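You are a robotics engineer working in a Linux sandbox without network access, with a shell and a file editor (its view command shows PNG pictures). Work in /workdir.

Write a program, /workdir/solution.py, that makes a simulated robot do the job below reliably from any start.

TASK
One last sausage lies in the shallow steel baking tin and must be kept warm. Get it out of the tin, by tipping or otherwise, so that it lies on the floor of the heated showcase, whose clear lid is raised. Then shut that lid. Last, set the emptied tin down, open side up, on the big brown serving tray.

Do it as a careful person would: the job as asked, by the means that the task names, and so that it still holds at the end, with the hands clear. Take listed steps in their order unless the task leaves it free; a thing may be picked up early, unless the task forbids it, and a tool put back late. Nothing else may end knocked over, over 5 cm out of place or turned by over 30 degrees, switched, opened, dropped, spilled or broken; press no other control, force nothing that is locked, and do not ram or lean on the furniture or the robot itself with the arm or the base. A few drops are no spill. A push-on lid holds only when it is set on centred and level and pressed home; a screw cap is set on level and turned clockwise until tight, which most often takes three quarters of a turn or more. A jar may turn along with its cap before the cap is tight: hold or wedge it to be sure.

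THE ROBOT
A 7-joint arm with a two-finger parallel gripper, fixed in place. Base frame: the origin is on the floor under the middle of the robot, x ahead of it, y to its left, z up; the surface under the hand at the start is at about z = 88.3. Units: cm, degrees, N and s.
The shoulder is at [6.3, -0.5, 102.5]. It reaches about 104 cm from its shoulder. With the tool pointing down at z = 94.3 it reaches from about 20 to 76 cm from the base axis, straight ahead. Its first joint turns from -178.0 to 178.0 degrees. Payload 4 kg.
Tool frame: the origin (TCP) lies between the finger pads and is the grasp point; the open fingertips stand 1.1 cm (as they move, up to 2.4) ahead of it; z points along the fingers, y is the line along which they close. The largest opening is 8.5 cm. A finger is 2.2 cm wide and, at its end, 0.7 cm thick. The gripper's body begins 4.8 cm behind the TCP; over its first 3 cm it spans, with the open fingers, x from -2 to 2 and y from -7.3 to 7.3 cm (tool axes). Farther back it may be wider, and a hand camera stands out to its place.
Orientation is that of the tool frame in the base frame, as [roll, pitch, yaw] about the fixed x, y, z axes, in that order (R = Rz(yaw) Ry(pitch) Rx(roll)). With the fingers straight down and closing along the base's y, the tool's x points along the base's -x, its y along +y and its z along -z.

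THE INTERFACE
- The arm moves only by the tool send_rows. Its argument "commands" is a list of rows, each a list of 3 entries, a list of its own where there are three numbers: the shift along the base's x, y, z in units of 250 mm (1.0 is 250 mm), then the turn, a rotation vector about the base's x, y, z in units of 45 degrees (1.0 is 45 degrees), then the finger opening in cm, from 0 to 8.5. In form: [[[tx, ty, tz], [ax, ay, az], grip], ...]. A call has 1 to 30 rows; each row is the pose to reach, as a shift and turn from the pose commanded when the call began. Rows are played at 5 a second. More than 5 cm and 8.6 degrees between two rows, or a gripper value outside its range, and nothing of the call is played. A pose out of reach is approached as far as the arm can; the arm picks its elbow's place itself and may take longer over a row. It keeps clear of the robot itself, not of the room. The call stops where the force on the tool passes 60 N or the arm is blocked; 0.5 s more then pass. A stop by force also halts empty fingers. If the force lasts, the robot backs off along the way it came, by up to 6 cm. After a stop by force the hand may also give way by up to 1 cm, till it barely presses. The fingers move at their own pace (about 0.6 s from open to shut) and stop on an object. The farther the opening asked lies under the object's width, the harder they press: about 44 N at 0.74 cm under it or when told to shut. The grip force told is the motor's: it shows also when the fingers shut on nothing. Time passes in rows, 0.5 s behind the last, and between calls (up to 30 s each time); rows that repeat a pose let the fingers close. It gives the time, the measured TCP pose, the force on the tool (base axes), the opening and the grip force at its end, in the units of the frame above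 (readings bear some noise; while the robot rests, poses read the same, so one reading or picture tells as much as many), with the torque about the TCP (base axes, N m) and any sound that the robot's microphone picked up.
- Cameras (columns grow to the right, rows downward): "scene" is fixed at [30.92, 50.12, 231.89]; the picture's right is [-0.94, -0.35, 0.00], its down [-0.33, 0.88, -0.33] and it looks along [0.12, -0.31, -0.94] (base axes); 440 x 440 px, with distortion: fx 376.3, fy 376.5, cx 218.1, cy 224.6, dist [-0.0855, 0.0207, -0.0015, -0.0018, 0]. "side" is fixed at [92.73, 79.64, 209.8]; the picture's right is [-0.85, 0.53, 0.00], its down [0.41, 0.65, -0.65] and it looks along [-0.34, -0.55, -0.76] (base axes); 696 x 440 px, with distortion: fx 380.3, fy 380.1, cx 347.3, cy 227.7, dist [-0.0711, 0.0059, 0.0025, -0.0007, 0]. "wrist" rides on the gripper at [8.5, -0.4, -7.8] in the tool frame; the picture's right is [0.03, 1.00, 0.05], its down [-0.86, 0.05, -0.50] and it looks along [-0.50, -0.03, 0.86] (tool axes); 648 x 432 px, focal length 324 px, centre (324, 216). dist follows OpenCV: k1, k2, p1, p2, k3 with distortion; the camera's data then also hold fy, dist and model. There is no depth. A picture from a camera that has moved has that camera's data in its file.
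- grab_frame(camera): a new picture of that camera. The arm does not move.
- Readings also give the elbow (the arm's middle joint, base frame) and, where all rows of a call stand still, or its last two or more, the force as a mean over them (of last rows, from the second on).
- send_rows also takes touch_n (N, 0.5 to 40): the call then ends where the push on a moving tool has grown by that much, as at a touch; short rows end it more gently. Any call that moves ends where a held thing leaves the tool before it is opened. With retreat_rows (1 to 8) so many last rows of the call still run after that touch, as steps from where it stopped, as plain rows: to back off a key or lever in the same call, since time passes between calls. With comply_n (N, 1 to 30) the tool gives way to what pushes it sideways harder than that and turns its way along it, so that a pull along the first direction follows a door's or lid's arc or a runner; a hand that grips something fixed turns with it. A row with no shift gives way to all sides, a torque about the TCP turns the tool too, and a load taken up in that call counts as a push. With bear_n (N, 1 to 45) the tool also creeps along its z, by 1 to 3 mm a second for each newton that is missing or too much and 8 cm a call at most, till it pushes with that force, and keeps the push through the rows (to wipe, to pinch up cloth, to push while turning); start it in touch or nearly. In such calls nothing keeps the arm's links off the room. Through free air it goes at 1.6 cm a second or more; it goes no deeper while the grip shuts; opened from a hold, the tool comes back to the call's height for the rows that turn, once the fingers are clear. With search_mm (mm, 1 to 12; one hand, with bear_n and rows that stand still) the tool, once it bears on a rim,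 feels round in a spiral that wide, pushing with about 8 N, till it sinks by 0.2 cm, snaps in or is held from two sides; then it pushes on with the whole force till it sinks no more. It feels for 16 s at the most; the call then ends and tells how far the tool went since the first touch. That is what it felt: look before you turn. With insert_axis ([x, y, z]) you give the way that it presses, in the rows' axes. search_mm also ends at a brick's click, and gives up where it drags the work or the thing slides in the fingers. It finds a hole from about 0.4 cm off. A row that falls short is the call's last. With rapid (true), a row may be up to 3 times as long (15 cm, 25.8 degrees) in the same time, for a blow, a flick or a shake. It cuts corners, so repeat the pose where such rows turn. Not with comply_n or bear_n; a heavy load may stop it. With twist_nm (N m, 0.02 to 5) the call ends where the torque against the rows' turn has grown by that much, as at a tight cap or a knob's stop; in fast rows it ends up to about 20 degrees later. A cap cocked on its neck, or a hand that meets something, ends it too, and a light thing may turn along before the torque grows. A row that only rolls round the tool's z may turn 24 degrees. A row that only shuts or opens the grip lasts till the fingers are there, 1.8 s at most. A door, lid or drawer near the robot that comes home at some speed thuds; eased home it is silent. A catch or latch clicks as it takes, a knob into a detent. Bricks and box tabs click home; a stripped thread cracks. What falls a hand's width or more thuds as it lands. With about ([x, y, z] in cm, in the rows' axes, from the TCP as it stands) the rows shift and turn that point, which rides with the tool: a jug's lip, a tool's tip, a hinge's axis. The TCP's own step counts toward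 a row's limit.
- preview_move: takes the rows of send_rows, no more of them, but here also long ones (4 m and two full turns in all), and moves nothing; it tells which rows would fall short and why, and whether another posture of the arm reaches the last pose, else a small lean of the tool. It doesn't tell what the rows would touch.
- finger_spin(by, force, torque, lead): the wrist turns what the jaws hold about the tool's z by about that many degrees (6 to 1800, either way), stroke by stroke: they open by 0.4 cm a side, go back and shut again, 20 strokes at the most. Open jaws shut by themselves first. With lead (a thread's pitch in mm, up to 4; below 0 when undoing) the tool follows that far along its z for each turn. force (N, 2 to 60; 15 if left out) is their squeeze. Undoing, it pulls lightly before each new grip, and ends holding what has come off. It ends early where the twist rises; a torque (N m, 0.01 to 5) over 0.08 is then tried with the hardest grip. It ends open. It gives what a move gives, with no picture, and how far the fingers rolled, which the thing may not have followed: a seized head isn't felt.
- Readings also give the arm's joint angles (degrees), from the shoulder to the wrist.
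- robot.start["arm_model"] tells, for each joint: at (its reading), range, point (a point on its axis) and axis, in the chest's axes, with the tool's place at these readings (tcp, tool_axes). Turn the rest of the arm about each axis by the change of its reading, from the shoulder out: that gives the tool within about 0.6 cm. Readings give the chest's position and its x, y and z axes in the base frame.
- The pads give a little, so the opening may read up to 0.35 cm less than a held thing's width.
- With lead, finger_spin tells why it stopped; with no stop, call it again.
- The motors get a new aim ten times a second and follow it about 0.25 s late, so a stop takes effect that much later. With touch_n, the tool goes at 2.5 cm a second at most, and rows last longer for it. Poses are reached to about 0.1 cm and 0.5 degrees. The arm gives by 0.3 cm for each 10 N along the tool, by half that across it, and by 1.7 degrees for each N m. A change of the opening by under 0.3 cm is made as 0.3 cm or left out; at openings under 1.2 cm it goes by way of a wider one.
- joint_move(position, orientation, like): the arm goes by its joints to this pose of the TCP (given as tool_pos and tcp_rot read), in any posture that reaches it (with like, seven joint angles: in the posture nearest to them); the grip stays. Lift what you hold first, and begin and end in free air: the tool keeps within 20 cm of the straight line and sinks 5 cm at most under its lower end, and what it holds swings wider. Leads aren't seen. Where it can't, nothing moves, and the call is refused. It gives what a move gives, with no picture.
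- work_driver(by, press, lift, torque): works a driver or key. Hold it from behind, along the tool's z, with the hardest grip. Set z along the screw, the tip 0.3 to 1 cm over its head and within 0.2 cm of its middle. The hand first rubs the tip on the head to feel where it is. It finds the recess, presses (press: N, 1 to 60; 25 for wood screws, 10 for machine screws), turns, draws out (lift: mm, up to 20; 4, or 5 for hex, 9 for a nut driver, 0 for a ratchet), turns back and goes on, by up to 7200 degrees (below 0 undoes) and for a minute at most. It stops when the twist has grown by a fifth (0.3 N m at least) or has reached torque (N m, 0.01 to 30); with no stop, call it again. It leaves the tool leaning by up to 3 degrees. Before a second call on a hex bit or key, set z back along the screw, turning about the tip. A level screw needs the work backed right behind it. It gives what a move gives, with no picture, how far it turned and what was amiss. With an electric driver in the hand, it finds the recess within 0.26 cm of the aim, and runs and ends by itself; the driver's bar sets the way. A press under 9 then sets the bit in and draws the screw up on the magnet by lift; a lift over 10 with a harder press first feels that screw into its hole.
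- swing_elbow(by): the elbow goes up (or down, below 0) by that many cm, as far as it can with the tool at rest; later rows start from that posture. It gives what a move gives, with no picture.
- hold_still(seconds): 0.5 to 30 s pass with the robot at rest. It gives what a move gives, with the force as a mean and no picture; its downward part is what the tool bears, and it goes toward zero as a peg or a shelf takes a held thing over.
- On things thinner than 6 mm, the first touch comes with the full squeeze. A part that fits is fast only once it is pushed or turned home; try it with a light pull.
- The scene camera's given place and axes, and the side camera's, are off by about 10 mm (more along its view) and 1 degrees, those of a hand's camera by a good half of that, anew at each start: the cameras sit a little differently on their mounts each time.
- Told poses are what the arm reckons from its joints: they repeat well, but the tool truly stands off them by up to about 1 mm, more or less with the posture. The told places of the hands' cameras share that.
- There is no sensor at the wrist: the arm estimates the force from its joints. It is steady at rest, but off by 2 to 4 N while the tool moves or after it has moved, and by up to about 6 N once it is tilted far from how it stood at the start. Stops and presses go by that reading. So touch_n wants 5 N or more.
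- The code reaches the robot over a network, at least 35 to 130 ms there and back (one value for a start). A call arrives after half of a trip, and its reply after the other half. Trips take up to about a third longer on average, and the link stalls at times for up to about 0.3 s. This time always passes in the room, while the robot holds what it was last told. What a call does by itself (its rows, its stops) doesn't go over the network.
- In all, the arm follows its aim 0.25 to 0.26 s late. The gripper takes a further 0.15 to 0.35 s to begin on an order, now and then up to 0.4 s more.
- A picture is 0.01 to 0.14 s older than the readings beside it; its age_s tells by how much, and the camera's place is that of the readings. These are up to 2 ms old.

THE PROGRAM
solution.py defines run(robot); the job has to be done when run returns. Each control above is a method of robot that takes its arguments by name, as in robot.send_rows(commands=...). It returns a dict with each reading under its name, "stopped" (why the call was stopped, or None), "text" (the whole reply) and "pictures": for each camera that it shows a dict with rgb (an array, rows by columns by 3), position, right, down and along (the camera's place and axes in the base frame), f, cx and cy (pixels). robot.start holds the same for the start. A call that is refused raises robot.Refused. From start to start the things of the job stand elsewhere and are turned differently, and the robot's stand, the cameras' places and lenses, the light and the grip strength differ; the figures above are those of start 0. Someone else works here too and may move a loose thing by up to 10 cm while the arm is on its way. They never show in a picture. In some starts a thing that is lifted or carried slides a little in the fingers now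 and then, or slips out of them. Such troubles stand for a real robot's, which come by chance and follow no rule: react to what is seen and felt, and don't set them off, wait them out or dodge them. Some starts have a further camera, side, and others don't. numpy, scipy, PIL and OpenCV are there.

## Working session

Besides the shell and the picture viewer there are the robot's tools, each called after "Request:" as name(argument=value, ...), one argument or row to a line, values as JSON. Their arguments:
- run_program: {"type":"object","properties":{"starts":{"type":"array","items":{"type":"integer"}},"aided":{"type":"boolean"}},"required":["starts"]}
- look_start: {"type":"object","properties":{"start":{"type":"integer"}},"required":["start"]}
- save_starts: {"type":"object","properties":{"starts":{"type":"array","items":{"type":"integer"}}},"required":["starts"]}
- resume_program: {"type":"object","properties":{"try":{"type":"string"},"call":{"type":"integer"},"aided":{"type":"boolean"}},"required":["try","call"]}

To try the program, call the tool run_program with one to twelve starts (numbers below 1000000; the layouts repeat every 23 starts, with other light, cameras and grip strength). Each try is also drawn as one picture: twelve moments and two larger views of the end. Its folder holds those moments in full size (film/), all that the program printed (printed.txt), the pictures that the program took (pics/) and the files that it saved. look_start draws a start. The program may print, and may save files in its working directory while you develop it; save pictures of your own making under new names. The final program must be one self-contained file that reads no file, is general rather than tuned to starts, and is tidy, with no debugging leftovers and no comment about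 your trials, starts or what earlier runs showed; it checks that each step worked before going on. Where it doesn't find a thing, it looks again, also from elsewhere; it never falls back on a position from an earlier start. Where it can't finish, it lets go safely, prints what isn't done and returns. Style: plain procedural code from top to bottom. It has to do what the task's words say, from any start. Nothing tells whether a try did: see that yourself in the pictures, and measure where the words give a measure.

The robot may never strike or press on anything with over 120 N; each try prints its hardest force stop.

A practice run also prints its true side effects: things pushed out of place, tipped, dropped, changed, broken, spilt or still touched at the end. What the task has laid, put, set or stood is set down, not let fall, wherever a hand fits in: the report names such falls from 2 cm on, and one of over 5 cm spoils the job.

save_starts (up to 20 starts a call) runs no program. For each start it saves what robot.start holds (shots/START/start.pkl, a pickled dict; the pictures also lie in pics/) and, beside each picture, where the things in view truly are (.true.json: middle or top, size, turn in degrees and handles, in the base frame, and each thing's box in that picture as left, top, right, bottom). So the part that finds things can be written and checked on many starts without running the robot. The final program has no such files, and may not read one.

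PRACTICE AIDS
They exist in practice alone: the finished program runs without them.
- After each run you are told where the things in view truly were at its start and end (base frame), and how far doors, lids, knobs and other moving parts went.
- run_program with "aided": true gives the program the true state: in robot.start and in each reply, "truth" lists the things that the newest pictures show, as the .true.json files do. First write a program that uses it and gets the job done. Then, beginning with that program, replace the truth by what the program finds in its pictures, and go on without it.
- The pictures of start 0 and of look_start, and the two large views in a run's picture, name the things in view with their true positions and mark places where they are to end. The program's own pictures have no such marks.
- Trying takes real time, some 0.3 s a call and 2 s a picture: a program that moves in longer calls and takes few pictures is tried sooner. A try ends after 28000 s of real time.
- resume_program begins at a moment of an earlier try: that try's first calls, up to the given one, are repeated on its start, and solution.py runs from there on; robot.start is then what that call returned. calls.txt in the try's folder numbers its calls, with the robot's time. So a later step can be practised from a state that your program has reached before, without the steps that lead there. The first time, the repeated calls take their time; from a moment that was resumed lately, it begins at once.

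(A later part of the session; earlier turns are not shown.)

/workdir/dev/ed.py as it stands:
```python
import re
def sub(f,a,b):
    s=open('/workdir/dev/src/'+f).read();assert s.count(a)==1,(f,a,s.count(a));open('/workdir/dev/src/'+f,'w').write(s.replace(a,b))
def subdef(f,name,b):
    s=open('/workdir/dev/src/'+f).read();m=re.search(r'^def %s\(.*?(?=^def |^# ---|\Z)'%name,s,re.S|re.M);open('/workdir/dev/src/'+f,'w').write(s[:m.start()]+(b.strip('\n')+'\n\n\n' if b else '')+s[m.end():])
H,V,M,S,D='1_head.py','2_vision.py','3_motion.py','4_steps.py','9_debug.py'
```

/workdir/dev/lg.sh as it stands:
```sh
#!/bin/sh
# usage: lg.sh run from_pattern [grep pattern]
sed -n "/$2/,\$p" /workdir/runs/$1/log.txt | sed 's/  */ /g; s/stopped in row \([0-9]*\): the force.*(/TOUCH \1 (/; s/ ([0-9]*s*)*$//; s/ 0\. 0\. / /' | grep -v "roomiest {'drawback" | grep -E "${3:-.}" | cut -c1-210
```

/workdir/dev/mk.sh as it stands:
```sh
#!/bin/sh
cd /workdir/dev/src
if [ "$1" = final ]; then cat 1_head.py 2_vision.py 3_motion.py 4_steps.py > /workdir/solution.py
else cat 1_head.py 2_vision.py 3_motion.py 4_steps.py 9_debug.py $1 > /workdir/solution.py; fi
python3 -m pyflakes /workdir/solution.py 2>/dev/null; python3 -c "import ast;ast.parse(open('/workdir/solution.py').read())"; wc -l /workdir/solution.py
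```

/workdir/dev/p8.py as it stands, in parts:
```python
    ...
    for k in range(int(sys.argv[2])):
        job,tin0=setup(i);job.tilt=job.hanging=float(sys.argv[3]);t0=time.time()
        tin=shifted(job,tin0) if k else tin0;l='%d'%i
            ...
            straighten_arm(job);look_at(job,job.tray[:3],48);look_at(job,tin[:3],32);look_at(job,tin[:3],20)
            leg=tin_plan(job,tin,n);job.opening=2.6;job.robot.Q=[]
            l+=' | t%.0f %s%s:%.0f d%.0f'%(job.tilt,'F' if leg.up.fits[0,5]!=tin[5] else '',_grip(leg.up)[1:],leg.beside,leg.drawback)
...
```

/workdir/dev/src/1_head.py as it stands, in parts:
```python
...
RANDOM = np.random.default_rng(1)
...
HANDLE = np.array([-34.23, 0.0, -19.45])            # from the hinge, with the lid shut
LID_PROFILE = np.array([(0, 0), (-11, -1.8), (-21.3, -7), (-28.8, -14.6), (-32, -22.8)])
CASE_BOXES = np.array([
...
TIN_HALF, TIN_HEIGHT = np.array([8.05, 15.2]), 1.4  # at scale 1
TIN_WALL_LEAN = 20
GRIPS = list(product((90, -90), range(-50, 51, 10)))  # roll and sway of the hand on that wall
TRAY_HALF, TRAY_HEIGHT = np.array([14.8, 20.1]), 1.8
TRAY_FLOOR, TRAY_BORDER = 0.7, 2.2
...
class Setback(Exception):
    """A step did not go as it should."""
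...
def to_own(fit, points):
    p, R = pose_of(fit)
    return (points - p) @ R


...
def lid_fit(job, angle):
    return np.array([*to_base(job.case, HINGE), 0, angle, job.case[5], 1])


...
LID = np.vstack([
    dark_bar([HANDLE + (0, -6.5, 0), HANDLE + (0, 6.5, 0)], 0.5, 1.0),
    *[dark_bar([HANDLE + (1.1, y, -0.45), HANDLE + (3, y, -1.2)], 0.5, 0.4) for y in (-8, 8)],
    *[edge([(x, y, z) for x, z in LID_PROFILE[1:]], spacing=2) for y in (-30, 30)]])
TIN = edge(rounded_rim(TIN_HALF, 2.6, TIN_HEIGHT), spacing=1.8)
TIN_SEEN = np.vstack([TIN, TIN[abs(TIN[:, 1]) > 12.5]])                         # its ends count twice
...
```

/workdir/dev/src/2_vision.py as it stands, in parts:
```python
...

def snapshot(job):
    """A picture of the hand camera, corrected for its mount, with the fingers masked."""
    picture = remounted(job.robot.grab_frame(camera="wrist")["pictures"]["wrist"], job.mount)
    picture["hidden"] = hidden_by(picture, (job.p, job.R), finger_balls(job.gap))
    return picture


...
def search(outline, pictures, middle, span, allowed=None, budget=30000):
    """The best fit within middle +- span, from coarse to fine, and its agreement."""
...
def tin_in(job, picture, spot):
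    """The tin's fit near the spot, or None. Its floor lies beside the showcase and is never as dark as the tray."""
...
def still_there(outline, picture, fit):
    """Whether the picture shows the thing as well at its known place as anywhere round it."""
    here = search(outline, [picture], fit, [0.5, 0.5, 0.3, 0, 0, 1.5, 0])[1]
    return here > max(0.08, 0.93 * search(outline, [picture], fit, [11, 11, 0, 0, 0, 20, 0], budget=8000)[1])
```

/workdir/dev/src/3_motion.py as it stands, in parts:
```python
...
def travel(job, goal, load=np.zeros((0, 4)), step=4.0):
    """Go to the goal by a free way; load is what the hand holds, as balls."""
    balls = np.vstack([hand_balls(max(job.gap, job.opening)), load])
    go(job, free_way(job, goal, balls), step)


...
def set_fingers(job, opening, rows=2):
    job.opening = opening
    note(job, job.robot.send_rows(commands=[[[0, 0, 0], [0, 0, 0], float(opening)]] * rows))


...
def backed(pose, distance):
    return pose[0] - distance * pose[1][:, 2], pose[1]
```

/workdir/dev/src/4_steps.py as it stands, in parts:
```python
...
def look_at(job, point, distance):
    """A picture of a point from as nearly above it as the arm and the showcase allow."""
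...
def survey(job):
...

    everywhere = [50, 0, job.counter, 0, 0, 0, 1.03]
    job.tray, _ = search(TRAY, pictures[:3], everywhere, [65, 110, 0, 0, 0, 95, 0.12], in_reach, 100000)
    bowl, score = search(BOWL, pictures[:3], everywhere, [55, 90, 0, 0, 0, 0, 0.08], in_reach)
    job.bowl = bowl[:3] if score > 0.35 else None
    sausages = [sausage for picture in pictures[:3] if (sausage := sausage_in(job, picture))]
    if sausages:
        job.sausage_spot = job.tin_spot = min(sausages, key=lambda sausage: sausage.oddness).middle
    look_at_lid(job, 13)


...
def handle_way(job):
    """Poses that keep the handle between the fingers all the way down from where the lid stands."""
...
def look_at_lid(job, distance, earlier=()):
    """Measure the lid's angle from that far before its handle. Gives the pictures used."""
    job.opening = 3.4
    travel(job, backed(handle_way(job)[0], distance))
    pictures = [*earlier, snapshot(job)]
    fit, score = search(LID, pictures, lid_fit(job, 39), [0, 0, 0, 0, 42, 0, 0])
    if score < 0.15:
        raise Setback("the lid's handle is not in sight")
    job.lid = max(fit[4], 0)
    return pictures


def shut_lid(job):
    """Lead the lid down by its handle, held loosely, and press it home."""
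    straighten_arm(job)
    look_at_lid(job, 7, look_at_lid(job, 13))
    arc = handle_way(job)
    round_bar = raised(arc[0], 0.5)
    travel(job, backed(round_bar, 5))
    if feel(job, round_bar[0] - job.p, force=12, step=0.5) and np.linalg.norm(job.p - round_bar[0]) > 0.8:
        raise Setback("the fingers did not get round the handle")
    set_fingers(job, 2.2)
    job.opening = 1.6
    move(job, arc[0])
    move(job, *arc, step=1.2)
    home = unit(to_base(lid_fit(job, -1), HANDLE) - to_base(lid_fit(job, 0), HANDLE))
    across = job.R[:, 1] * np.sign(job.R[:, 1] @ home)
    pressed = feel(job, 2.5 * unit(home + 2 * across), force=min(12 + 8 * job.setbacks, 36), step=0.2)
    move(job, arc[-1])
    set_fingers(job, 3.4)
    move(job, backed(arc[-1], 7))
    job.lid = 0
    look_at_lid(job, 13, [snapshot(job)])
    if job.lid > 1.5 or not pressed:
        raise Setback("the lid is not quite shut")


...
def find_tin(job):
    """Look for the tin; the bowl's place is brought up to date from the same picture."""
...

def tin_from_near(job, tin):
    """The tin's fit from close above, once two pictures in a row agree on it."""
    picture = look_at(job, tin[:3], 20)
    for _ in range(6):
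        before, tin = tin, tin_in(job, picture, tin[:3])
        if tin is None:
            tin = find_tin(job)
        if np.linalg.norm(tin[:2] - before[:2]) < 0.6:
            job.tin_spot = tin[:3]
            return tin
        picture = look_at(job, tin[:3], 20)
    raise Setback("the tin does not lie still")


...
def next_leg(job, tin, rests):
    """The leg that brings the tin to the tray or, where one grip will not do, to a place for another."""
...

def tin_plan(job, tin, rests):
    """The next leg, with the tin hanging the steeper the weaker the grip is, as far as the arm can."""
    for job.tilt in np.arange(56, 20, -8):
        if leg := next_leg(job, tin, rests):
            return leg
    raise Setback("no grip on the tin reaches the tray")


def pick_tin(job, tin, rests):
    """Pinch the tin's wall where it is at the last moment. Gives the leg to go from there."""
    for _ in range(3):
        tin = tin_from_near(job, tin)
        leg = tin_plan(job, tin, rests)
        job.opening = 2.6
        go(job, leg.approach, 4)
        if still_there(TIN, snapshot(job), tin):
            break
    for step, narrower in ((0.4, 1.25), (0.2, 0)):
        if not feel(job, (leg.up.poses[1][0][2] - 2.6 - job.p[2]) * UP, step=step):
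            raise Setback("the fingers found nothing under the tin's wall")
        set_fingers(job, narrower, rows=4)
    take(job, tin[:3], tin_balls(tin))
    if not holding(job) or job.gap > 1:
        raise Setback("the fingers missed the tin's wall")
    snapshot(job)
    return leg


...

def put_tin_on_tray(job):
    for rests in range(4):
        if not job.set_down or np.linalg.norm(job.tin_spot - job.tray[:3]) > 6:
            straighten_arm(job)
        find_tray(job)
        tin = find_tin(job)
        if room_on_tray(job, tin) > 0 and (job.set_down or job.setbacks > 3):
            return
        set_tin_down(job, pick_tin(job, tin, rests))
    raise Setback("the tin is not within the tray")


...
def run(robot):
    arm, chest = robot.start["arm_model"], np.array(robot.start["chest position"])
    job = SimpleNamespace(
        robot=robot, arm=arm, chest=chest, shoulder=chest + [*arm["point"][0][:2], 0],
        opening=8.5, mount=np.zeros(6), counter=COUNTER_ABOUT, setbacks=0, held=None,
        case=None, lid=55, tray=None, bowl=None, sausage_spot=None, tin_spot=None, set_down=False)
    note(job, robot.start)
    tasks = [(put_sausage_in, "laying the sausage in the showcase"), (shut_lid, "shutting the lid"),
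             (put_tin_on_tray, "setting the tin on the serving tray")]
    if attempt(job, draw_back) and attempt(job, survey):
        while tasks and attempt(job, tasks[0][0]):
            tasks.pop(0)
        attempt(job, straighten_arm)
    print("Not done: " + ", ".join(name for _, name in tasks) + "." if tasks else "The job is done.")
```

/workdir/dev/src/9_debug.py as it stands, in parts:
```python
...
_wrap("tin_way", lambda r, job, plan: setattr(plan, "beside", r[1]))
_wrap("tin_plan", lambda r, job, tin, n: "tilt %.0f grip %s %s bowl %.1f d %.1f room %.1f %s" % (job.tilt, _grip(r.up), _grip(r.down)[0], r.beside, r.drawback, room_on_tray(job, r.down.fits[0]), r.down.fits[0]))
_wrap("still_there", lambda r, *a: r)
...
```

View /workdir/dev/out/m.png

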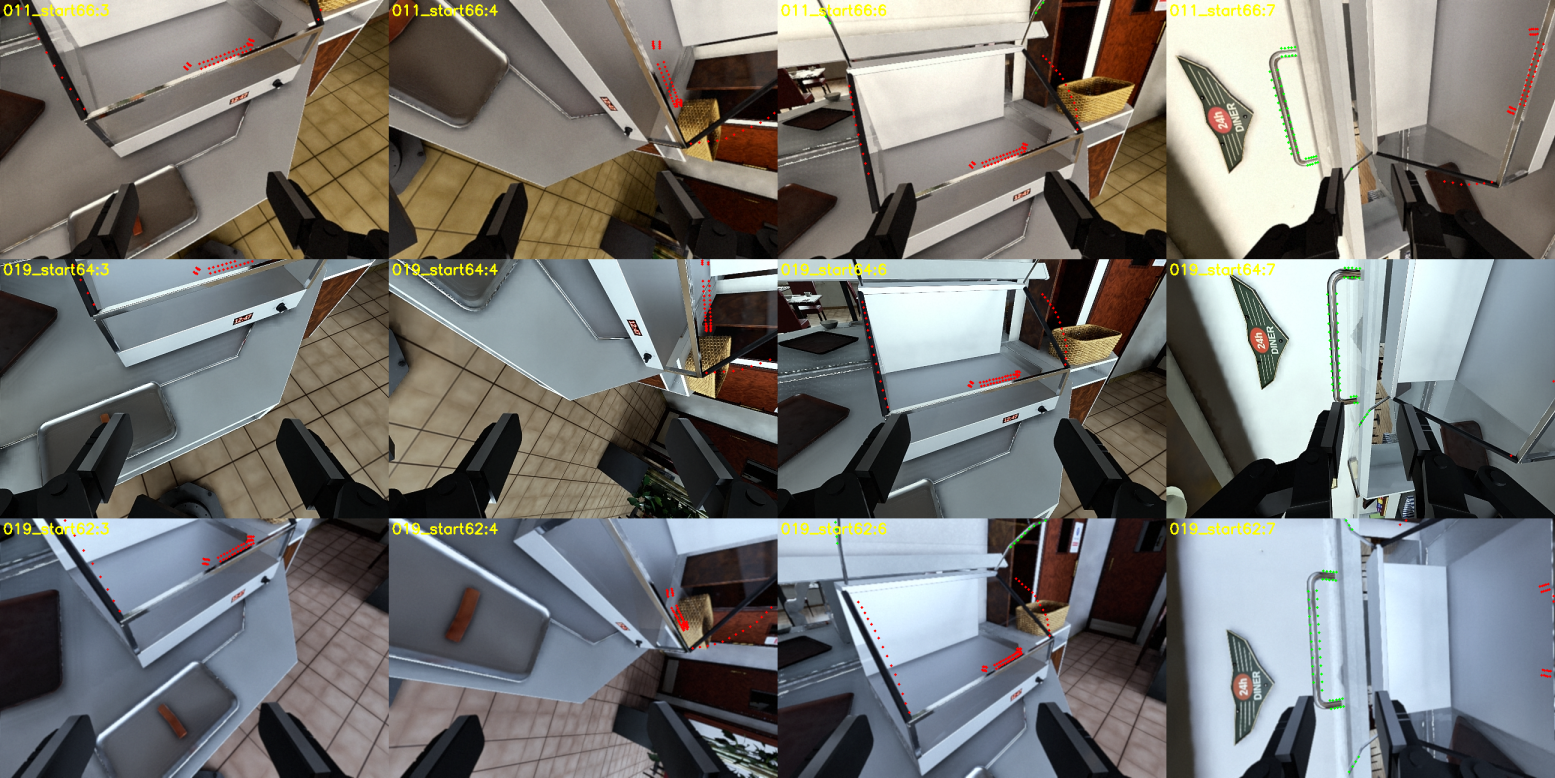

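```bash
cd /workdir/dev; cat > e4.py <<'EOF'
from ed import *
subdef(S,'look_at_lid','''
def look_at_lid(job, distance, lowest, earlier=()):
    """Measure the lid's angle, from lowest up, from that far before its handle. Gives the pictures used."""
    job.opening = 3.4
    travel(job, backed(handle_way(job)[0], distance))
    pictures = [*earlier, snapshot(job)]
    fit, score = search(LID, pictures, lid_fit(job, (81 + lowest) / 2), [0, 0, 0, 0, (81 - lowest) / 2, 0, 0])
    if score < 0.15:
        job.lid = RANDOM.uniform(max(lowest, 0), 70)
        raise Setback("the lid's handle is not in sight")
    job.lid = max(fit[4], 0)
    return pictures
''')
sub(S,"""    if score < 0.15:
        job.lid = RANDOM.uniform(max(lowest, 0), 70)
""","""    if score < 0.15:
""")
sub(S,"    look_at_lid(job, 13)\n","    look_at_lid(job, 13, LID_RAISED)\n")
sub(S,"    look_at_lid(job, 7, look_at_lid(job, 13))\n","    lowest = -1 if job.setbacks else LID_RAISED\n    look_at_lid(job, 7, lowest, look_at_lid(job, 13, lowest))\n")
sub(S,"look_at_lid(job, 13, [snapshot(job)])","look_at_lid(job, 13, -1, [snapshot(job)])")
sub(H,"LID_PROFILE = ","LID_RAISED = 25                                     # the least angle of a lid that stands open\nLID_PROFILE = ")
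sub(V,"0.93 * search","0.85 * search")
sub(S,"still_there(TIN,","still_there(TIN_SEEN,")
sub(S,"    snapshot(job)\n    return leg","    return leg")
subdef(S,'tin_from_near','''
def tin_from_near(job, tin):
    """The tin's fit from close above, once two pictures in a row agree on it."""
    for distance in (24, 27, 22, 30, 24, 27):
        before, tin = tin, tin_in(job, look_at(job, tin[:3], distance), tin[:3])
        if tin is None:
            tin = find_tin(job)
        if (abs(to_own(tin, before[:3])[:2]) < [0.55, 1]).all():
            job.tin_spot = tin[:3]
            return tin
    raise Setback("the tin does not lie still")
''')
sub(S,"np.arange(56, 20, -8)","np.arange(job.hanging, 12, -8)")
EOF
python3 e4.py
export OMP_NUM_THREADS=1; for t in 22 32 44; do (python3 p8.py 0 1 $t > out/a0.txt 2>&1 & python3 p8.py 1 1 $t > out/a1.txt 2>&1; wait); echo; echo TILT $t; sort -n -s -k1,1 out/a0.txt out/a1.txt | sed -E 's/\[[^]]*\] j6>-?[0-9]+//g; s/F?\(-?90, -?[0-9]+\)//g; s/ [0-9]+s$//; s/ +/ /g' | tr '\n' ';'; done
```

```text
TILT 22
0 | t22 :-1 d2 ;1 | t22 :3 d2 ;2 | t22 :1 d3 ;3 | t22 :-4 d3 ;4 | t22 :1 d3 ;5 | t22 :-2 d5 ;6 | t22 :8 d1 ;7 | t22 :2 d6 ;8 | t22 :2 d3 ;9 | t22 :7 d2 ;10 | t22 :1 d1 ;11 | t22 :1 d2 ;12 | t22 :1 d2 ;13 | t22 :1 d1 ;14 | t22 :-1 d4 ;15 | t22 :1 d5 ;16 | t22 :1 d3 ;17 | t22 :4 d1 ;18 | t22 :1 d4 ;19 | t22 :3 d6 | t22 :2 d6 ;20 | t22 :2 d2 ;21 | t22 :2 d2 ;22 | t22 :2 d1 ;
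TILT 32
0 | t32 :-0 d4 ;1 | t32 :2 d5 ;2 | t32 :2 d3 ;3 | t32 :-4 d4 ;4 | t32 :-2 d4 ;5 | t32 :-3 d6 ;6 | t32 :2 d2 ;7 | t32 :1 d7 ;8 | t32 :13 d5 | t32 :0 d2 ;9 | t32 :6 d3 ;10 | t32 :1 d2 ;11 | t32 :1 d3 ;12 | t32 :2 d2 ;13 | t32 :1 d2 ;14 | t32 :1 d6 ;15 | t32 :1 d5 ;16 | t32 :2 d3 ;17 | t32 :2 d1 ;18 | t32 :3 d5 | t32 :5 d3 ;19 | t32 :2 d6 | t32 :28 d8 | t32 :2 d6 ;20 | t32 :3 d3 ;21 | t32 :0 d2 ;22 | t32 :1 d2 ;
TILT 44
0 | t44 :1 d5 ;1 | t44 :4 d6 | t44 :5 d4 ;2 | t44 :1 d6 ;3 | t44 :-3 d5 ;4 | t44 :-3 d7 ;5 | t44 :1 d8 | t44 :5 d4 ;6 | t44 :2 d2 ;7 | t44 :8 d7 | t44 :3 d3 ;8 | t44 :13 d7 | t44 :1 d5 ;9 | t44 :5 d7 ;10 | t44 :0 d4 ;11 | t44 :1 d6 ;12 | t44 :2 d4 ;13 | t44 :3 d3 ;14 | t44 :8 d6 | t44 :4 d4 ;15 | t44 :1 d5 ;16 | t44 :2 d3 ;17 | t44 :3 d1 ;18 | t44 :7 d7 | t44 :5 d6 ;19 | t44 :1 d10 | t44 :1 d8 ;20 | t44 :2 d5 ;21 | t44 :0 d5 ;22 | t44 :-4 d4 ;
```

```bash
cd /workdir/dev; cat > e5.py <<'EOF'
from ed import *
subdef(S,'tin_plan','''
def tin_plan(job, tin, rests):
    """The next leg. The weaker the grip, the steeper the tin is to hang, as far as the arm can do that."""
    safe = np.degrees(np.arccos(np.clip(job.strength / (TIN_LEVEL_GRIP * tin[6] ** 2), 0.56, 0.9)))
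    for job.tilt in np.arange(safe, 12, -8):
        if leg := next_leg(job, tin, rests):
            return leg
    raise Setback("no grip on the tin reaches the tray")
''')
sub(H,"TIN_WALL_LEAN = 20\n","TIN_WALL_LEAN = 20\nTIN_LEVEL_GRIP = 31                                 # N on its wall that hold it out level\n")
sub(S,'''def put_tin_on_tray(job):
''','''def put_tin_on_tray(job):
    if job.strength is None:
        set_fingers(job, 0, rows=7)
        job.strength = job.squeeze
''')
sub(S,"set_fingers(job, narrower, rows=4)","set_fingers(job, narrower, rows=6)")
sub(S,"opening=8.5, mount","opening=8.5, strength=None, mount")
sub(D,'"tilt %.0f grip','"N %.0f tilt %.0f grip');sub(D,"% (job.tilt,","% (job.strength, job.tilt,")
s=open('p8.py').read().replace("job.tilt=job.hanging=","job.strength=");open('p8.py','w').write(s)
EOF
python3 e5.py; ./mk.sh; cp -r src src_bak2
```

```text
1344 /workdir/solution.py
```

Request:
run_program(
  starts=[66,67,68,69,70,71,72,73,74,75,76,77],
  aided=true,
)

```text
start 66: the program ran to its end; ended at 359 s after 149 calls; force stops 0; side effects: none; picture: runs/020_start66/film.png
truly, at the start (base frame, cm): sausage middle [30.7, -22.4, 89.5], turned -139.0 degrees; heated showcase floor top [30.9, -71.6, 96.8], turned -139.0 degrees; showcase lid middle [29.9, -70.4, 147.2], turned to 70.4 degrees (shut 0.0, open 72.0); baking tray middle [30.8, -22.2, 88.9], turned -139.0 degrees; serving tray middle [88.7, -29.5, 89.2], turned -93.0 degrees; cereal bowl middle [57.2, 2.2, 90.9], turned -96.0 degrees
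truly, at the end (base frame, cm): sausage middle [34.5, -60.6, 97.7], turned -137.0 degrees; heated showcase floor top [30.9, -71.6, 96.8], turned -139.0 degrees; showcase lid middle [26.8, -66.9, 126.0], turned to -0.0 degrees (shut 0.0, open 72.0); baking tray middle [87.1, -28.8, 89.4], turned -93.0 degrees; serving tray middle [88.7, -29.5, 89.2], turned -93.0 degrees; cereal bowl middle [57.2, 2.2, 90.9], turned -96.0 degrees
truly, parts that move: showcase lid turns from 0 (shut) to 72 (open) degrees: 70.4 at the start, -0 to 70.4 on the way, -0 at the end; showcase heat dial turns from 0 (shut) to 180 (open) degrees: 0 at the start, 0 to 0 on the way, 0 at the end
put_tin_on_tray: the fingers missed the tin's wall
put_tin_on_tray: stopped in row 5: the held thing left the tool; the commanded pose is now the measured one
put_tin_on_tray: stopped in row 25: the held thing left the tool; the commanded pose is now the measured one
The job is done.

start 67: the program ran to its end; ended at 211 s after 91 calls; force stops 0; side effects: none; picture: runs/020_start67/film.png
truly, at the start (base frame, cm): sausage middle [38.2, 5.2, 89.2], turned -95.0 degrees; heated showcase floor top [72.3, -31.5, 96.3], turned -95.0 degrees; showcase lid middle [71.0, -31.4, 147.0], turned to 71.5 degrees (shut 0.0, open 72.0); baking tray middle [38.2, 5.4, 88.4], turned -95.0 degrees; serving tray middle [77.4, 41.3, 88.7], turned -71.0 degrees
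truly, at the end (base frame, cm): sausage middle [67.0, -21.0, 97.4], turned -93.0 degrees; heated showcase floor top [72.3, -31.5, 96.3], turned -95.0 degrees; showcase lid middle [66.1, -31.0, 125.5], turned to -0.0 degrees (shut 0.0, open 72.0); baking tray middle [77.9, 41.4, 88.9], turned 109.0 degrees; serving tray middle [77.4, 41.3, 88.7], turned -71.0 degrees
truly, parts that move: showcase lid turns from 0 (shut) to 72 (open) degrees: 71.5 at the start, -0 to 71.5 on the way, -0 at the end; showcase heat dial turns from 0 (shut) to 180 (open) degrees: 0 at the start, 0 to 0 on the way, 0 at the end
The job is done.

start 68: the program ran to its end; ended at 218 s after 92 calls; force stops 0; side effects: none; picture: runs/020_start68/film.png
truly, at the start (base frame, cm): sausage middle [42.5, 4.2, 90.6], turned -90.0 degrees; heated showcase floor top [73.2, -24.3, 97.6], turned -90.0 degrees; showcase lid middle [68.2, -24.4, 143.7], turned to 53.3 degrees (shut 0.0, open 72.0); baking tray middle [42.5, 4.4, 89.9], turned -90.0 degrees; serving tray middle [71.5, 41.8, 90.2], turned 96.0 degrees
truly, at the end (base frame, cm): sausage middle [67.4, -14.3, 98.7], turned -86.0 degrees; heated showcase floor top [73.2, -24.3, 97.6], turned -90.0 degrees; showcase lid middle [67.0, -24.4, 126.7], turned to -0.0 degrees (shut 0.0, open 72.0); baking tray middle [72.3, 42.1, 90.3], turned -84.0 degrees; serving tray middle [71.5, 41.8, 90.2], turned 96.0 degrees
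truly, parts that move: showcase lid turns from 0 (shut) to 72 (open) degrees: 53.3 at the start, -0 to 53.3 on the way, -0 at the end; showcase heat dial turns from 0 (shut) to 180 (open) degrees: 0 at the start, 0 to 0 on the way, 0 at the end
The job is done.

start 69: the program ran to its end; ended at 253 s after 99 calls; force stops 0; side effects: none; picture: runs/020_start69/film.png
truly, at the start (base frame, cm): sausage middle [37.2, 20.6, 89.9], turned -89.0 degrees; heated showcase floor top [74.9, -14.5, 97.0], turned -89.0 degrees; showcase lid middle [69.5, -14.6, 142.6], turned to 51.6 degrees (shut 0.0, open 72.0); baking tray middle [37.2, 20.8, 89.1], turned -89.0 degrees; serving tray middle [69.7, 52.1, 89.5], turned 178.0 degrees
truly, at the end (base frame, cm): sausage middle [68.9, -4.6, 98.1], turned -88.0 degrees; heated showcase floor top [74.9, -14.5, 97.0], turned -89.0 degrees; showcase lid middle [68.6, -14.6, 126.2], turned to -0.0 degrees (shut 0.0, open 72.0); baking tray middle [70.4, 52.6, 89.6], turned -173.0 degrees; serving tray middle [69.7, 52.1, 89.5], turned 178.0 degrees
truly, parts that move: showcase lid turns from 0 (shut) to 72 (open) degrees: 51.6 at the start, -0 to 51.6 on the way, -0 at the end; showcase heat dial turns from 0 (shut) to 180 (open) degrees: 0 at the start, 0 to 0 on the way, 0 at the end
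The job is done.

start 70: the program ran to its end; ended at 214 s after 90 calls; force stops 0; side effects: none; picture: runs/020_start70/film.png
truly, at the start (base frame, cm): sausage middle [30.2, 20.6, 90.1], turned -91.0 degrees; heated showcase floor top [66.6, -16.8, 97.3], turned -91.0 degrees; showcase lid middle [62.8, -16.7, 145.3], turned to 60.5 degrees (shut 0.0, open 72.0); baking tray middle [30.2, 20.8, 89.4], turned -91.0 degrees; serving tray middle [63.2, 61.6, 89.7], turned 151.0 degrees
truly, at the end (base frame, cm): sausage middle [60.8, -6.6, 98.3], turned -90.0 degrees; heated showcase floor top [66.6, -16.8, 97.3], turned -91.0 degrees; showcase lid middle [60.4, -16.7, 126.4], turned to -0.0 degrees (shut 0.0, open 72.0); baking tray middle [62.5, 61.0, 89.9], turned -29.0 degrees; serving tray middle [63.2, 61.6, 89.7], turned 151.0 degrees
truly, parts that move: showcase lid turns from 0 (shut) to 72 (open) degrees: 60.5 at the start, -0 to 60.5 on the way, -0 at the end; showcase heat dial turns from 0 (shut) to 180 (open) degrees: 0 at the start, 0 to 0 on the way, 0 at the end
The job is done.

start 71: the program ran to its end; ended at 283 s after 114 calls; force stops 1, the hardest at 60 N; side effects: none; picture: runs/020_start71/film.png
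truly, at the start (base frame, cm): sausage middle [40.1, 1.2, 88.6], turned -89.0 degrees; heated showcase floor top [77.9, -32.5, 95.8], turned -89.0 degrees; showcase lid middle [75.2, -32.6, 145.1], turned to 65.6 degrees (shut 0.0, open 72.0); baking tray middle [40.1, 1.4, 87.9], turned -89.0 degrees; serving tray middle [77.4, 39.2, 88.2], turned 169.0 degrees
truly, at the end (base frame, cm): sausage middle [71.9, -22.7, 96.9], turned -87.0 degrees; heated showcase floor top [77.9, -32.5, 95.8], turned -89.0 degrees; showcase lid middle [71.7, -32.6, 124.9], turned to -0.0 degrees (shut 0.0, open 72.0); baking tray middle [77.9, 39.5, 88.4], turned -11.0 degrees; serving tray middle [77.4, 39.2, 88.2], turned 169.0 degrees; cereal bowl middle [43.0, 28.6, 89.8], turned -100.0 degrees
truly, parts that move: showcase lid turns from 0 (shut) to 72 (open) degrees: 65.6 at the start, -0 to 65.6 on the way, -0 at the end; showcase heat dial turns from 0 (shut) to 180 (open) degrees: 0 at the start, 0 to 0 on the way, 0 at the end
put_tin_on_tray: stopped in row 5: the force on the tool passed its limit at 60 N (the readings are from after the stop); the commanded pose is now the measured one
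The job is done.

start 72: the program ran to its end; ended at 630 s after 220 calls; force stops 2, the hardest at 60 N; side effects: none; picture: runs/020_start72/film.png
truly, at the start (base frame, cm): sausage middle [37.5, -1.9, 89.7], turned -91.0 degrees; heated showcase floor top [74.1, -24.4, 96.8], turned -91.0 degrees; showcase lid middle [72.9, -24.4, 147.6], turned to 71.9 degrees (shut 0.0, open 72.0); baking tray middle [37.5, -1.7, 89.0], turned -91.0 degrees; serving tray middle [76.0, 33.3, 89.3], turned -86.0 degrees; cereal bowl middle [38.9, 25.5, 90.9], turned -41.0 degrees; showcase heat dial middle [51.5, -45.9, 93.3], turned to 0.0 degrees (shut 0.0, open 180.0)
truly, at the end (base frame, cm): sausage middle [68.4, -14.3, 97.8], turned -90.0 degrees; heated showcase floor top [74.1, -24.4, 96.8], turned -91.0 degrees; showcase lid middle [67.8, -24.3, 126.0], turned to -0.0 degrees (shut 0.0, open 72.0); baking tray middle [74.4, 32.4, 89.5], turned -75.0 degrees; serving tray middle [76.1, 33.4, 89.3], turned -86.0 degrees; cereal bowl middle [38.9, 25.5, 90.9], turned -41.0 degrees
truly, parts that move: showcase lid turns from 0 (shut) to 72 (open) degrees: 71.9 at the start, -0 to 71.9 on the way, -0 at the end; showcase heat dial turns from 0 (shut) to 180 (open) degrees: 0 at the start, 0 to 0 on the way, 0 at the end
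put_tin_on_tray: stopped in row 4: the force on the tool passed its limit at 60 N (the readings are from after the stop); the commanded pose is now the measured one
put_tin_on_tray: stopped in row 14: the held thing left the tool; the commanded pose is now the measured one
put_tin_on_tray: stopped in row 4: the force on the tool passed its limit at 60 N (the readings are from after the stop); the commanded pose is now the measured one
put_tin_on_tray: stopped in row 14: the held thing left the tool; the commanded pose is now the measured one
The job is done.

start 73: the program ran to its end; ended at 407 s after 172 calls; force stops 0; side effects: spare tray was pushed out of place; picture: runs/020_start73/film.png
truly, at the start (base frame, cm): sausage middle [32.0, 17.5, 88.7], turned -85.0 degrees; heated showcase floor top [71.6, -13.0, 95.9], turned -85.0 degrees; showcase lid middle [66.5, -13.4, 141.8], turned to 52.7 degrees (shut 0.0, open 72.0); baking tray middle [31.9, 17.6, 88.1], turned -85.0 degrees; serving tray middle [65.5, 56.4, 88.4], turned 121.0 degrees
truly, at the end (base frame, cm): sausage middle [65.6, -13.4, 96.9], turned -84.0 degrees; heated showcase floor top [71.6, -13.0, 95.9], turned -85.0 degrees; showcase lid middle [65.4, -13.5, 125.1], turned to -0.0 degrees (shut 0.0, open 72.0); baking tray middle [66.9, 54.9, 88.1], turned -59.0 degrees; serving tray middle [85.5, 69.5, 88.4], turned 121.0 degrees; cereal bowl middle [26.9, 43.6, 90.0], turned -91.0 degrees
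truly, parts that move: showcase lid turns from 0 (shut) to 72 (open) degrees: 52.7 at the start, -0 to 52.7 on the way, -0 at the end
put_tin_on_tray: no grip on the tin reaches the tray
put_tin_on_tray: no grip on the tin reaches the tray
put_tin_on_tray: no grip on the tin reaches the tray
put_tin_on_tray: no grip on the tin reaches the tray
put_tin_on_tray: no grip on the tin reaches the tray
put_tin_on_tray: no grip on the tin reaches the tray
put_tin_on_tray: no grip on the tin reaches the tray
Not done: setting the tin on the serving tray.

start 74: the program ran to its end; ended at 441 s after 180 calls; force stops 0; side effects: spare tray was pushed out of place; picture: runs/020_start74/film.png
truly, at the start (base frame, cm): sausage middle [38.1, -7.2, 89.4], turned -88.0 degrees; heated showcase floor top [69.7, -35.1, 96.5], turned -88.0 degrees; showcase lid middle [66.1, -35.2, 144.8], turned to 61.3 degrees (shut 0.0, open 72.0); baking tray middle [38.1, -7.0, 88.7], turned -88.0 degrees; serving tray middle [85.6, 28.5, 89.0], turned -25.0 degrees; cereal bowl middle [30.9, 22.8, 90.6], turned -51.0 degrees; breakfast plate middle [34.9, 6.5, 77.5], turned -101.0 degrees; breakfast plate middle [34.9, 6.5, 76.6], turned -22.0 degrees; breakfast plate middle [34.9, 6.4, 75.7], turned -161.0 degrees; breakfast plate middle [34.9, 6.5, 74.8], turned -15.0 degrees; breakfast plate middle [34.9, 6.4, 73.9], turned -39.0 degrees
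truly, at the end (base frame, cm): sausage middle [65.4, -25.2, 97.4], turned -85.0 degrees; heated showcase floor top [69.7, -35.1, 96.5], turned -88.0 degrees; showcase lid middle [63.5, -35.3, 125.7], turned to -0.0 degrees (shut 0.0, open 72.0); baking tray middle [85.8, 28.9, 88.7], turned -24.0 degrees; serving tray middle [98.7, 47.9, 89.0], turned -25.0 degrees; cereal bowl middle [30.9, 22.8, 90.6], turned -51.0 degrees; breakfast plate middle [34.9, 6.5, 77.5], turned -101.0 degrees; breakfast plate middle [34.9, 6.5, 76.6], turned -22.0 degrees; breakfast plate middle [34.9, 6.4, 75.7], turned -161.0 degrees; breakfast plate middle [34.9, 6.5, 74.8], turned -15.0 degrees
truly, parts that move: showcase lid turns from 0 (shut) to 72 (open) degrees: 61.3 at the start, -0 to 61.3 on the way, -0 at the end; showcase heat dial turns from 0 (shut) to 180 (open) degrees: 0 at the start, 0 to 0 on the way, 0 at the end
put_tin_on_tray: stopped in row 5: the held thing left the tool; the commanded pose is now the measured one
put_tin_on_tray: no grip on the tin reaches the tray
put_tin_on_tray: no grip on the tin reaches the tray
put_tin_on_tray: no grip on the tin reaches the tray
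put_tin_on_tray: no grip on the tin reaches the tray
put_tin_on_tray: no grip on the tin reaches the tray
put_tin_on_tray: no grip on the tin reaches the tray
Not done: setting the tin on the serving tray.

start 75: the program ran to its end; ended at 288 s after 115 calls; force stops 0; side effects: none; picture: runs/020_start75/film.png
truly, at the start (base frame, cm): sausage middle [32.9, -5.6, 90.3], turned -91.0 degrees; heated showcase floor top [69.6, -38.6, 97.5], turned -90.0 degrees; showcase lid middle [67.7, -38.6, 147.6], turned to 68.7 degrees (shut 0.0, open 72.0); baking tray middle [32.9, -5.4, 89.6], turned -90.0 degrees; serving tray middle [77.9, 34.8, 90.0], turned 82.0 degrees; cereal bowl middle [29.8, 29.7, 91.6], turned -51.0 degrees
truly, at the end (base frame, cm): sausage middle [63.7, -28.6, 98.5], turned -90.0 degrees; heated showcase floor top [69.6, -38.6, 97.5], turned -90.0 degrees; showcase lid middle [63.4, -38.6, 126.7], turned to -0.0 degrees (shut 0.0, open 72.0); baking tray middle [78.4, 35.0, 90.1], turned -108.0 degrees; serving tray middle [77.9, 34.8, 90.0], turned 82.0 degrees; cereal bowl middle [29.8, 29.7, 91.6], turned -51.0 degrees
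truly, parts that move: showcase lid turns from 0 (shut) to 72 (open) degrees: 68.7 at the start, -0 to 68.7 on the way, -0 at the end; showcase heat dial turns from 0 (shut) to 180 (open) degrees: 0 at the start, 0 to 0 on the way, 0 at the end
The job is done.

start 76: the program ran to its end; ended at 322 s after 125 calls; force stops 0; side effects: none; picture: runs/020_start76/film.png
truly, at the start (base frame, cm): sausage middle [37.5, 9.7, 89.6], turned -92.0 degrees; heated showcase floor top [68.3, -20.0, 96.7], turned -92.0 degrees; showcase lid middle [64.1, -19.8, 144.0], turned to 58.0 degrees (shut 0.0, open 72.0); baking tray middle [37.5, 9.9, 88.9], turned -92.0 degrees; serving tray middle [77.7, 37.0, 89.2], turned 41.0 degrees; showcase heat dial middle [45.6, -41.3, 93.2], turned to 0.0 degrees (shut 0.0, open 180.0)
truly, at the end (base frame, cm): sausage middle [62.6, -9.8, 97.7], turned -90.0 degrees; heated showcase floor top [68.3, -20.0, 96.7], turned -92.0 degrees; showcase lid middle [62.1, -19.8, 125.8], turned to -0.0 degrees (shut 0.0, open 72.0); baking tray middle [77.3, 36.2, 89.3], turned 42.0 degrees; serving tray middle [77.8, 36.9, 89.2], turned 41.0 degrees
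truly, parts that move: showcase lid turns from 0 (shut) to 72 (open) degrees: 58 at the start, -0 to 58 on the way, -0 at the end; showcase heat dial turns from 0 (shut) to 180 (open) degrees: 0 at the start, 0 to 0 on the way, 0 at the end
The job is done.

start 77: the program ran to its end; ended at 278 s after 113 calls; force stops 0; side effects: none; picture: runs/020_start77/film.png
truly, at the start (base frame, cm): sausage middle [31.3, 12.9, 89.5], turned -85.0 degrees; heated showcase floor top [71.1, -16.1, 96.7], turned -85.0 degrees; showcase lid middle [65.9, -16.6, 142.5], turned to 52.3 degrees (shut 0.0, open 72.0); baking tray middle [31.3, 13.1, 88.8], turned -85.0 degrees; serving tray middle [72.0, 58.7, 89.2], turned 162.0 degrees
truly, at the end (base frame, cm): sausage middle [64.3, -6.8, 97.7], turned -84.0 degrees; heated showcase floor top [71.1, -16.1, 96.7], turned -85.0 degrees; showcase lid middle [64.9, -16.6, 125.8], turned to -0.0 degrees (shut 0.0, open 72.0); baking tray middle [70.5, 57.4, 89.3], turned 161.0 degrees; serving tray middle [72.0, 58.7, 89.2], turned 162.0 degrees
truly, parts that move: showcase lid turns from 0 (shut) to 72 (open) degrees: 52.3 at the start, -0 to 52.3 on the way, -0 at the end; showcase heat dial turns from 0 (shut) to 180 (open) degrees: 0 at the start, 0 to 0 on the way, 0 at the end
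The job is done.
```

```bash
cd /workdir/dev; for s in 73 74; do echo == $s; ./lg.sh 020_start$s "shut_lid ====" "tin_plan N|left the|fell short|search serving|set_fingers 0|'touch_n': 8" | head -12| cut -c1-190; done; ./lg.sh 020_start73 "tin_plan N" "follow|set_f|search serv" | head -16; for s in 71 72; do echo == $s; ./lg.sh 020_start$s "shut_lid ====" "tin_plan N|follow" | grep -B2 -E "passed its|plan N" | grep -v "gap 8"; done
```

```text
== 73
t139 set_fingers 0.00 p [ 35.89 -16.14 117.71] gap 0.00 34.6N F [0.5, 1.3, -3.5] q [ 16 -47 50 133 -25 26 -26]
t149 search serving tray [65.74 56.44 87.56 30.83 1.03] 0.48 TRUE [65.5, 56.4, 88.4] yaw 121.0 tilt 0
t158 tin_plan N 35 tilt 26 grip (10, -90, 0) 20 bowl 0.9 d 2.2 room 3.4 [65.74 56.44 89.56 30.83 1.02]
t184 set_fingers 0.00 p [24.06 16.98 89.92] gap 0.61 9.3N F [2.1, 0.7, 0.8] q [ 32 2 -21 139 15 34 30]
t197 follow {'touch_n': 8} -> [ 58.6 52.1 89.3 10.4 -17.3 121.1] | p [58.54 52.21 89.94] gap 0.36 39.1N F [0.8, 0.0, -0.2] q [ 41 53 -15 56 24 53 62] | TOUCH 12
t204 search serving tray [85.74 69.51 87.56 31.23 1.03] 0.57 TRUE [85.5, 69.5, 88.4] yaw 121.0 tilt 0
t233 search serving tray [85.69 69.53 87.56 31.1 1.03] 0.43 TRUE [85.5, 69.5, 88.4] yaw 121.0 tilt 0
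t262 search serving tray [85.76 69.5 87.56 31.16 1.03] 0.43 TRUE [85.5, 69.5, 88.4] yaw 121.0 tilt 0
t289 search serving tray [85.74 69.59 87.56 30.69 1.03] 0.43 TRUE [85.5, 69.5, 88.4] yaw 121.0 tilt 0
t320 search serving tray [85.65 69.62 87.56 30.85 1.03] 0.43 TRUE [85.5, 69.5, 88.4] yaw 121.0 tilt 0
t350 search serving tray [85.68 69.55 87.56 31.15 1.03] 0.44 TRUE [85.5, 69.5, 88.4] yaw 121.0 tilt 0
t382 search serving tray [85.76 69.68 87.56 30.77 1.03] 0.43 TRUE [85.5, 69.5, 88.4] yaw 121.0 tilt 0
== 74
t145 set_fingers 0.00 p [ 33.88 -36.25 118.24] gap 0.00 27.1N F [1.0, 3.8, -2.5] q [ 33 -51 80 106 -14 42 -18]
t155 search serving tray [85.73 28.43 88.12 65.13 0.99] 0.51 TRUE [85.6, 28.5, 89.0] yaw -25.0 tilt 0
t166 tin_plan N 27 tilt 26 grip (10, 90, -10) 20 bowl -0.8 d 4.8 room 1.6 [84.6 28.03 90.12 55.13 0.99]
t185 set_fingers 0.00 p [30.37 -6.97 90.78] gap 0.53 31.9N F [-0.8, 0.5, 3.2] q [-15 -3 -8 142 16 30 -96]
t186 follow -> [ 31.1 -6.9 101.8 -10.2 5.4 -87.2] | p [30.44 -6.84 96.69] gap 0.00 27.3N F [-0.4, -0.6, 0.9] q [-13 -4 -8 127 11 54 -89] | stopped in row 5: the held thing left the tool; the
t186 put_tin_on_tray RAISED Setback('stopped in row 5: the held thing left the tool; the commanded pose is now the measured one')
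t199 search serving tray [85.69 28.47 88.12 65.53 0.99] 0.49 TRUE [85.6, 28.5, 89.0] yaw -25.0 tilt 0
t210 tin_plan N 27 tilt 26 grip (10, 90, -10) 20 bowl -0.6 d 4.7 room 3.3 [85.69 28.47 90.12 65.53 0.98]
t229 set_fingers 0.00 p [30.67 -6.81 90.85] gap 0.53 31.9N F [-0.7, -0.2, 3.7] q [ -2 -2 3 141 18 31 -98]
t245 follow {'touch_n': 8} -> [ 82. 21.4 89.9 14. -17.3 -26.3] | p [81.98 21.28 91.3 ] gap 0.37 30.5N F [-0.7, 1.2, -0.2] q [ 4 64 -29 34 18 65 -45] | TOUCH 11
t252 search serving tray [98.68 47.63 88.12 65.24 0.99] 0.50 TRUE [98.7, 47.9, 89.0] yaw -25.0 tilt 0
t287 search serving tray [98.73 47.78 88.12 64.9 0.98] 0.43 TRUE [98.7, 47.9, 89.0] yaw -25.0 tilt 0
t170 follow -> [ 24. 17. 94.4 0.7 -10. 94. ] | p [23.96 17.01 94.36] gap 2.56 0.0N F [2.0, 0.1, -1.3] q [ 32 -5 -19 133 8 45 38] |
t174 follow {'touch_n': 6} -> [ 24. 17. 88.8 0.6 -10.1 94.1] | p [24.03 17.03 89.86] gap 2.56 0.0N F [1.8, -0.3, -0.4] q [ 32 2 -21 138 15 34 29] | TOUCH 13
t176 set_fingers 1.25 p [24.03 17.03 89.87] gap 1.27 0.0N F [1.8, -0.2, -1.3] q [ 32 2 -21 138 15 34 29]
t177 follow {'touch_n': 6} -> [ 24. 17. 88.8 0.7 -10. 93.9] | p [24.04 17.05 89.86] gap 1.27 0.1N F [2.2, 0.3, -0.7] q [ 32 2 -21 138 15 34 29] | TOUCH 3
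t184 set_fingers 0.00 p [24.06 16.98 89.92] gap 0.61 9.3N F [2.1, 0.7, 0.8] q [ 32 2 -21 139 15 34 30]
t186 follow -> [ 24.8 17. 101.3 -0.4 5.8 94. ] | p [ 24.68 17.03 101.25] gap 0.68 11.7N F [1.5, -0.6, -3.8] q [ 27 -1 -11 114 -4 72 58] |
t191 follow -> [ 45.4 44.3 102. -3. 5. 120.8] | p [ 45.39 44.24 101.92] gap 0.68 42.7N F [0.9, -1.5, -5.2] q [ 41 49 -21 39 13 100 66] |
t194 follow -> [ 58.5 52.1 92. 10.2 -17.2 120.8] | p [58.56 52.14 92.07] gap 0.44 39.7N F [1.5, 0.1, -5.5] q [ 41 53 -16 51 22 59 64] |
t197 follow {'touch_n': 8} -> [ 58.6 52.1 89.3 10.4 -17.3 121.1] | p [58.54 52.21 89.94] gap 0.36 39.1N F [0.8, 0.0, -0.2] q [ 41 53 -15 56 24 53 62] | TOUCH 12
t198 set_fingers 1.76 p [58.52 52.19 90.12] gap 1.81 0.1N F [1.8, 0.1, 3.4] q [ 41 54 -16 53 23 56 63]
t200 follow -> [ 58.5 52.1 95. 10.2 -17.2 120.8] | p [58.42 52.15 94.84] gap 1.81 0.1N F [1.7, -0.3, -1.6] q [ 41 52 -17 48 22 63 64] |
t203 follow -> [ 56.4 47.6 122.4 30.9 -32.7 43.4] | p [ 56.43 47.47 122.37] gap 1.81 0.0N F [2.9, 2.0, -1.5] q [39 23 -6 62 4 51 -2] |
t204 search serving tray [85.74 69.51 87.56 31.23 1.03] 0.57 TRUE [85.5, 69.5, 88.4] yaw 121.0 tilt 0
t208 follow -> [ 63.1 54.1 108.6 20.6 -21.8 43.4] | p [ 63.12 54.1 108.54] gap 8.51 0.0N F [2.7, 1.1, -0.8] q [42 50 -5 29 4 70 -1] |
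t212 follow -> [ 63.8 53.2 100.6 20.3 -22.1 42.6] | p [ 63.88 53.19 100.53] gap 8.51 0.0N F [1.7, 1.8, -0.7] q [40 49 -5 45 4 56 -1] |
t225 follow {'touch_n': 12} -> [ 62.6 52. 103.6 20.4 -21.8 42.9] | p [ 62.53 52.02 103.63] gap 8.51 0.1N F [1.2, 1.2, -2.6] q [40 46 -5 47 4 58 -2] |
== 71
t165 tin_plan N 27 tilt 32 grip (10, 90, -10) 20 bowl 2.1 d 3.0 room 3.4 [77.65 39.18 89.35 78.78 1. ]
--
t219 tin_plan N 27 tilt 30 grip (10, 90, -10) 20 bowl 2.0 d 2.9 room 3.4 [77.72 39.14 89.35 78.3 1. ]
== 72
t162 tin_plan N 18 tilt 56 grip (10, -90, 20) 20 bowl -7.7 d 10.7 room 3.5 [76.08 33.35 90.36 3.41 1.06]
--
t228 tin_plan N 18 tilt 56 grip (10, -90, -20) 10 bowl 3.1 d 10.4 room -50.5 [ 36.57 -6.52 89.66 147.67 1.06]
--
t293 tin_plan N 18 tilt 56 grip (10, -90, 20) 10 bowl 3.8 d 9.7 room -54.0 [ 37.36 -16.65 89.66 204.76 1.06]
--
t356 tin_plan N 18 tilt 56 grip (10, 90, 20) 10 bowl 3.7 d 7.6 room -43.4 [ 37.51 -3.49 89.66 201.73 1.05]
--
t418 tin_plan N 18 tilt 56 grip (20, -90, 20) 10 bowl 22.5 d 3.0 room -49.9 [ 36.35 -11.41 89.66 207.27 1.06]
--
t488 tin_plan N 18 tilt 56 grip (10, 90, 0) 10 bowl 11.4 d 4.7 room -45.4 [ 36.58 -3.76 89.66 194.1 1.05]
--
t566 tin_plan N 18 tilt 56 grip (10, 90, -10) 10 bowl 0.3 d 12.9 room 1.0 [74.01 32.22 90.36 13.89 1.05]
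```

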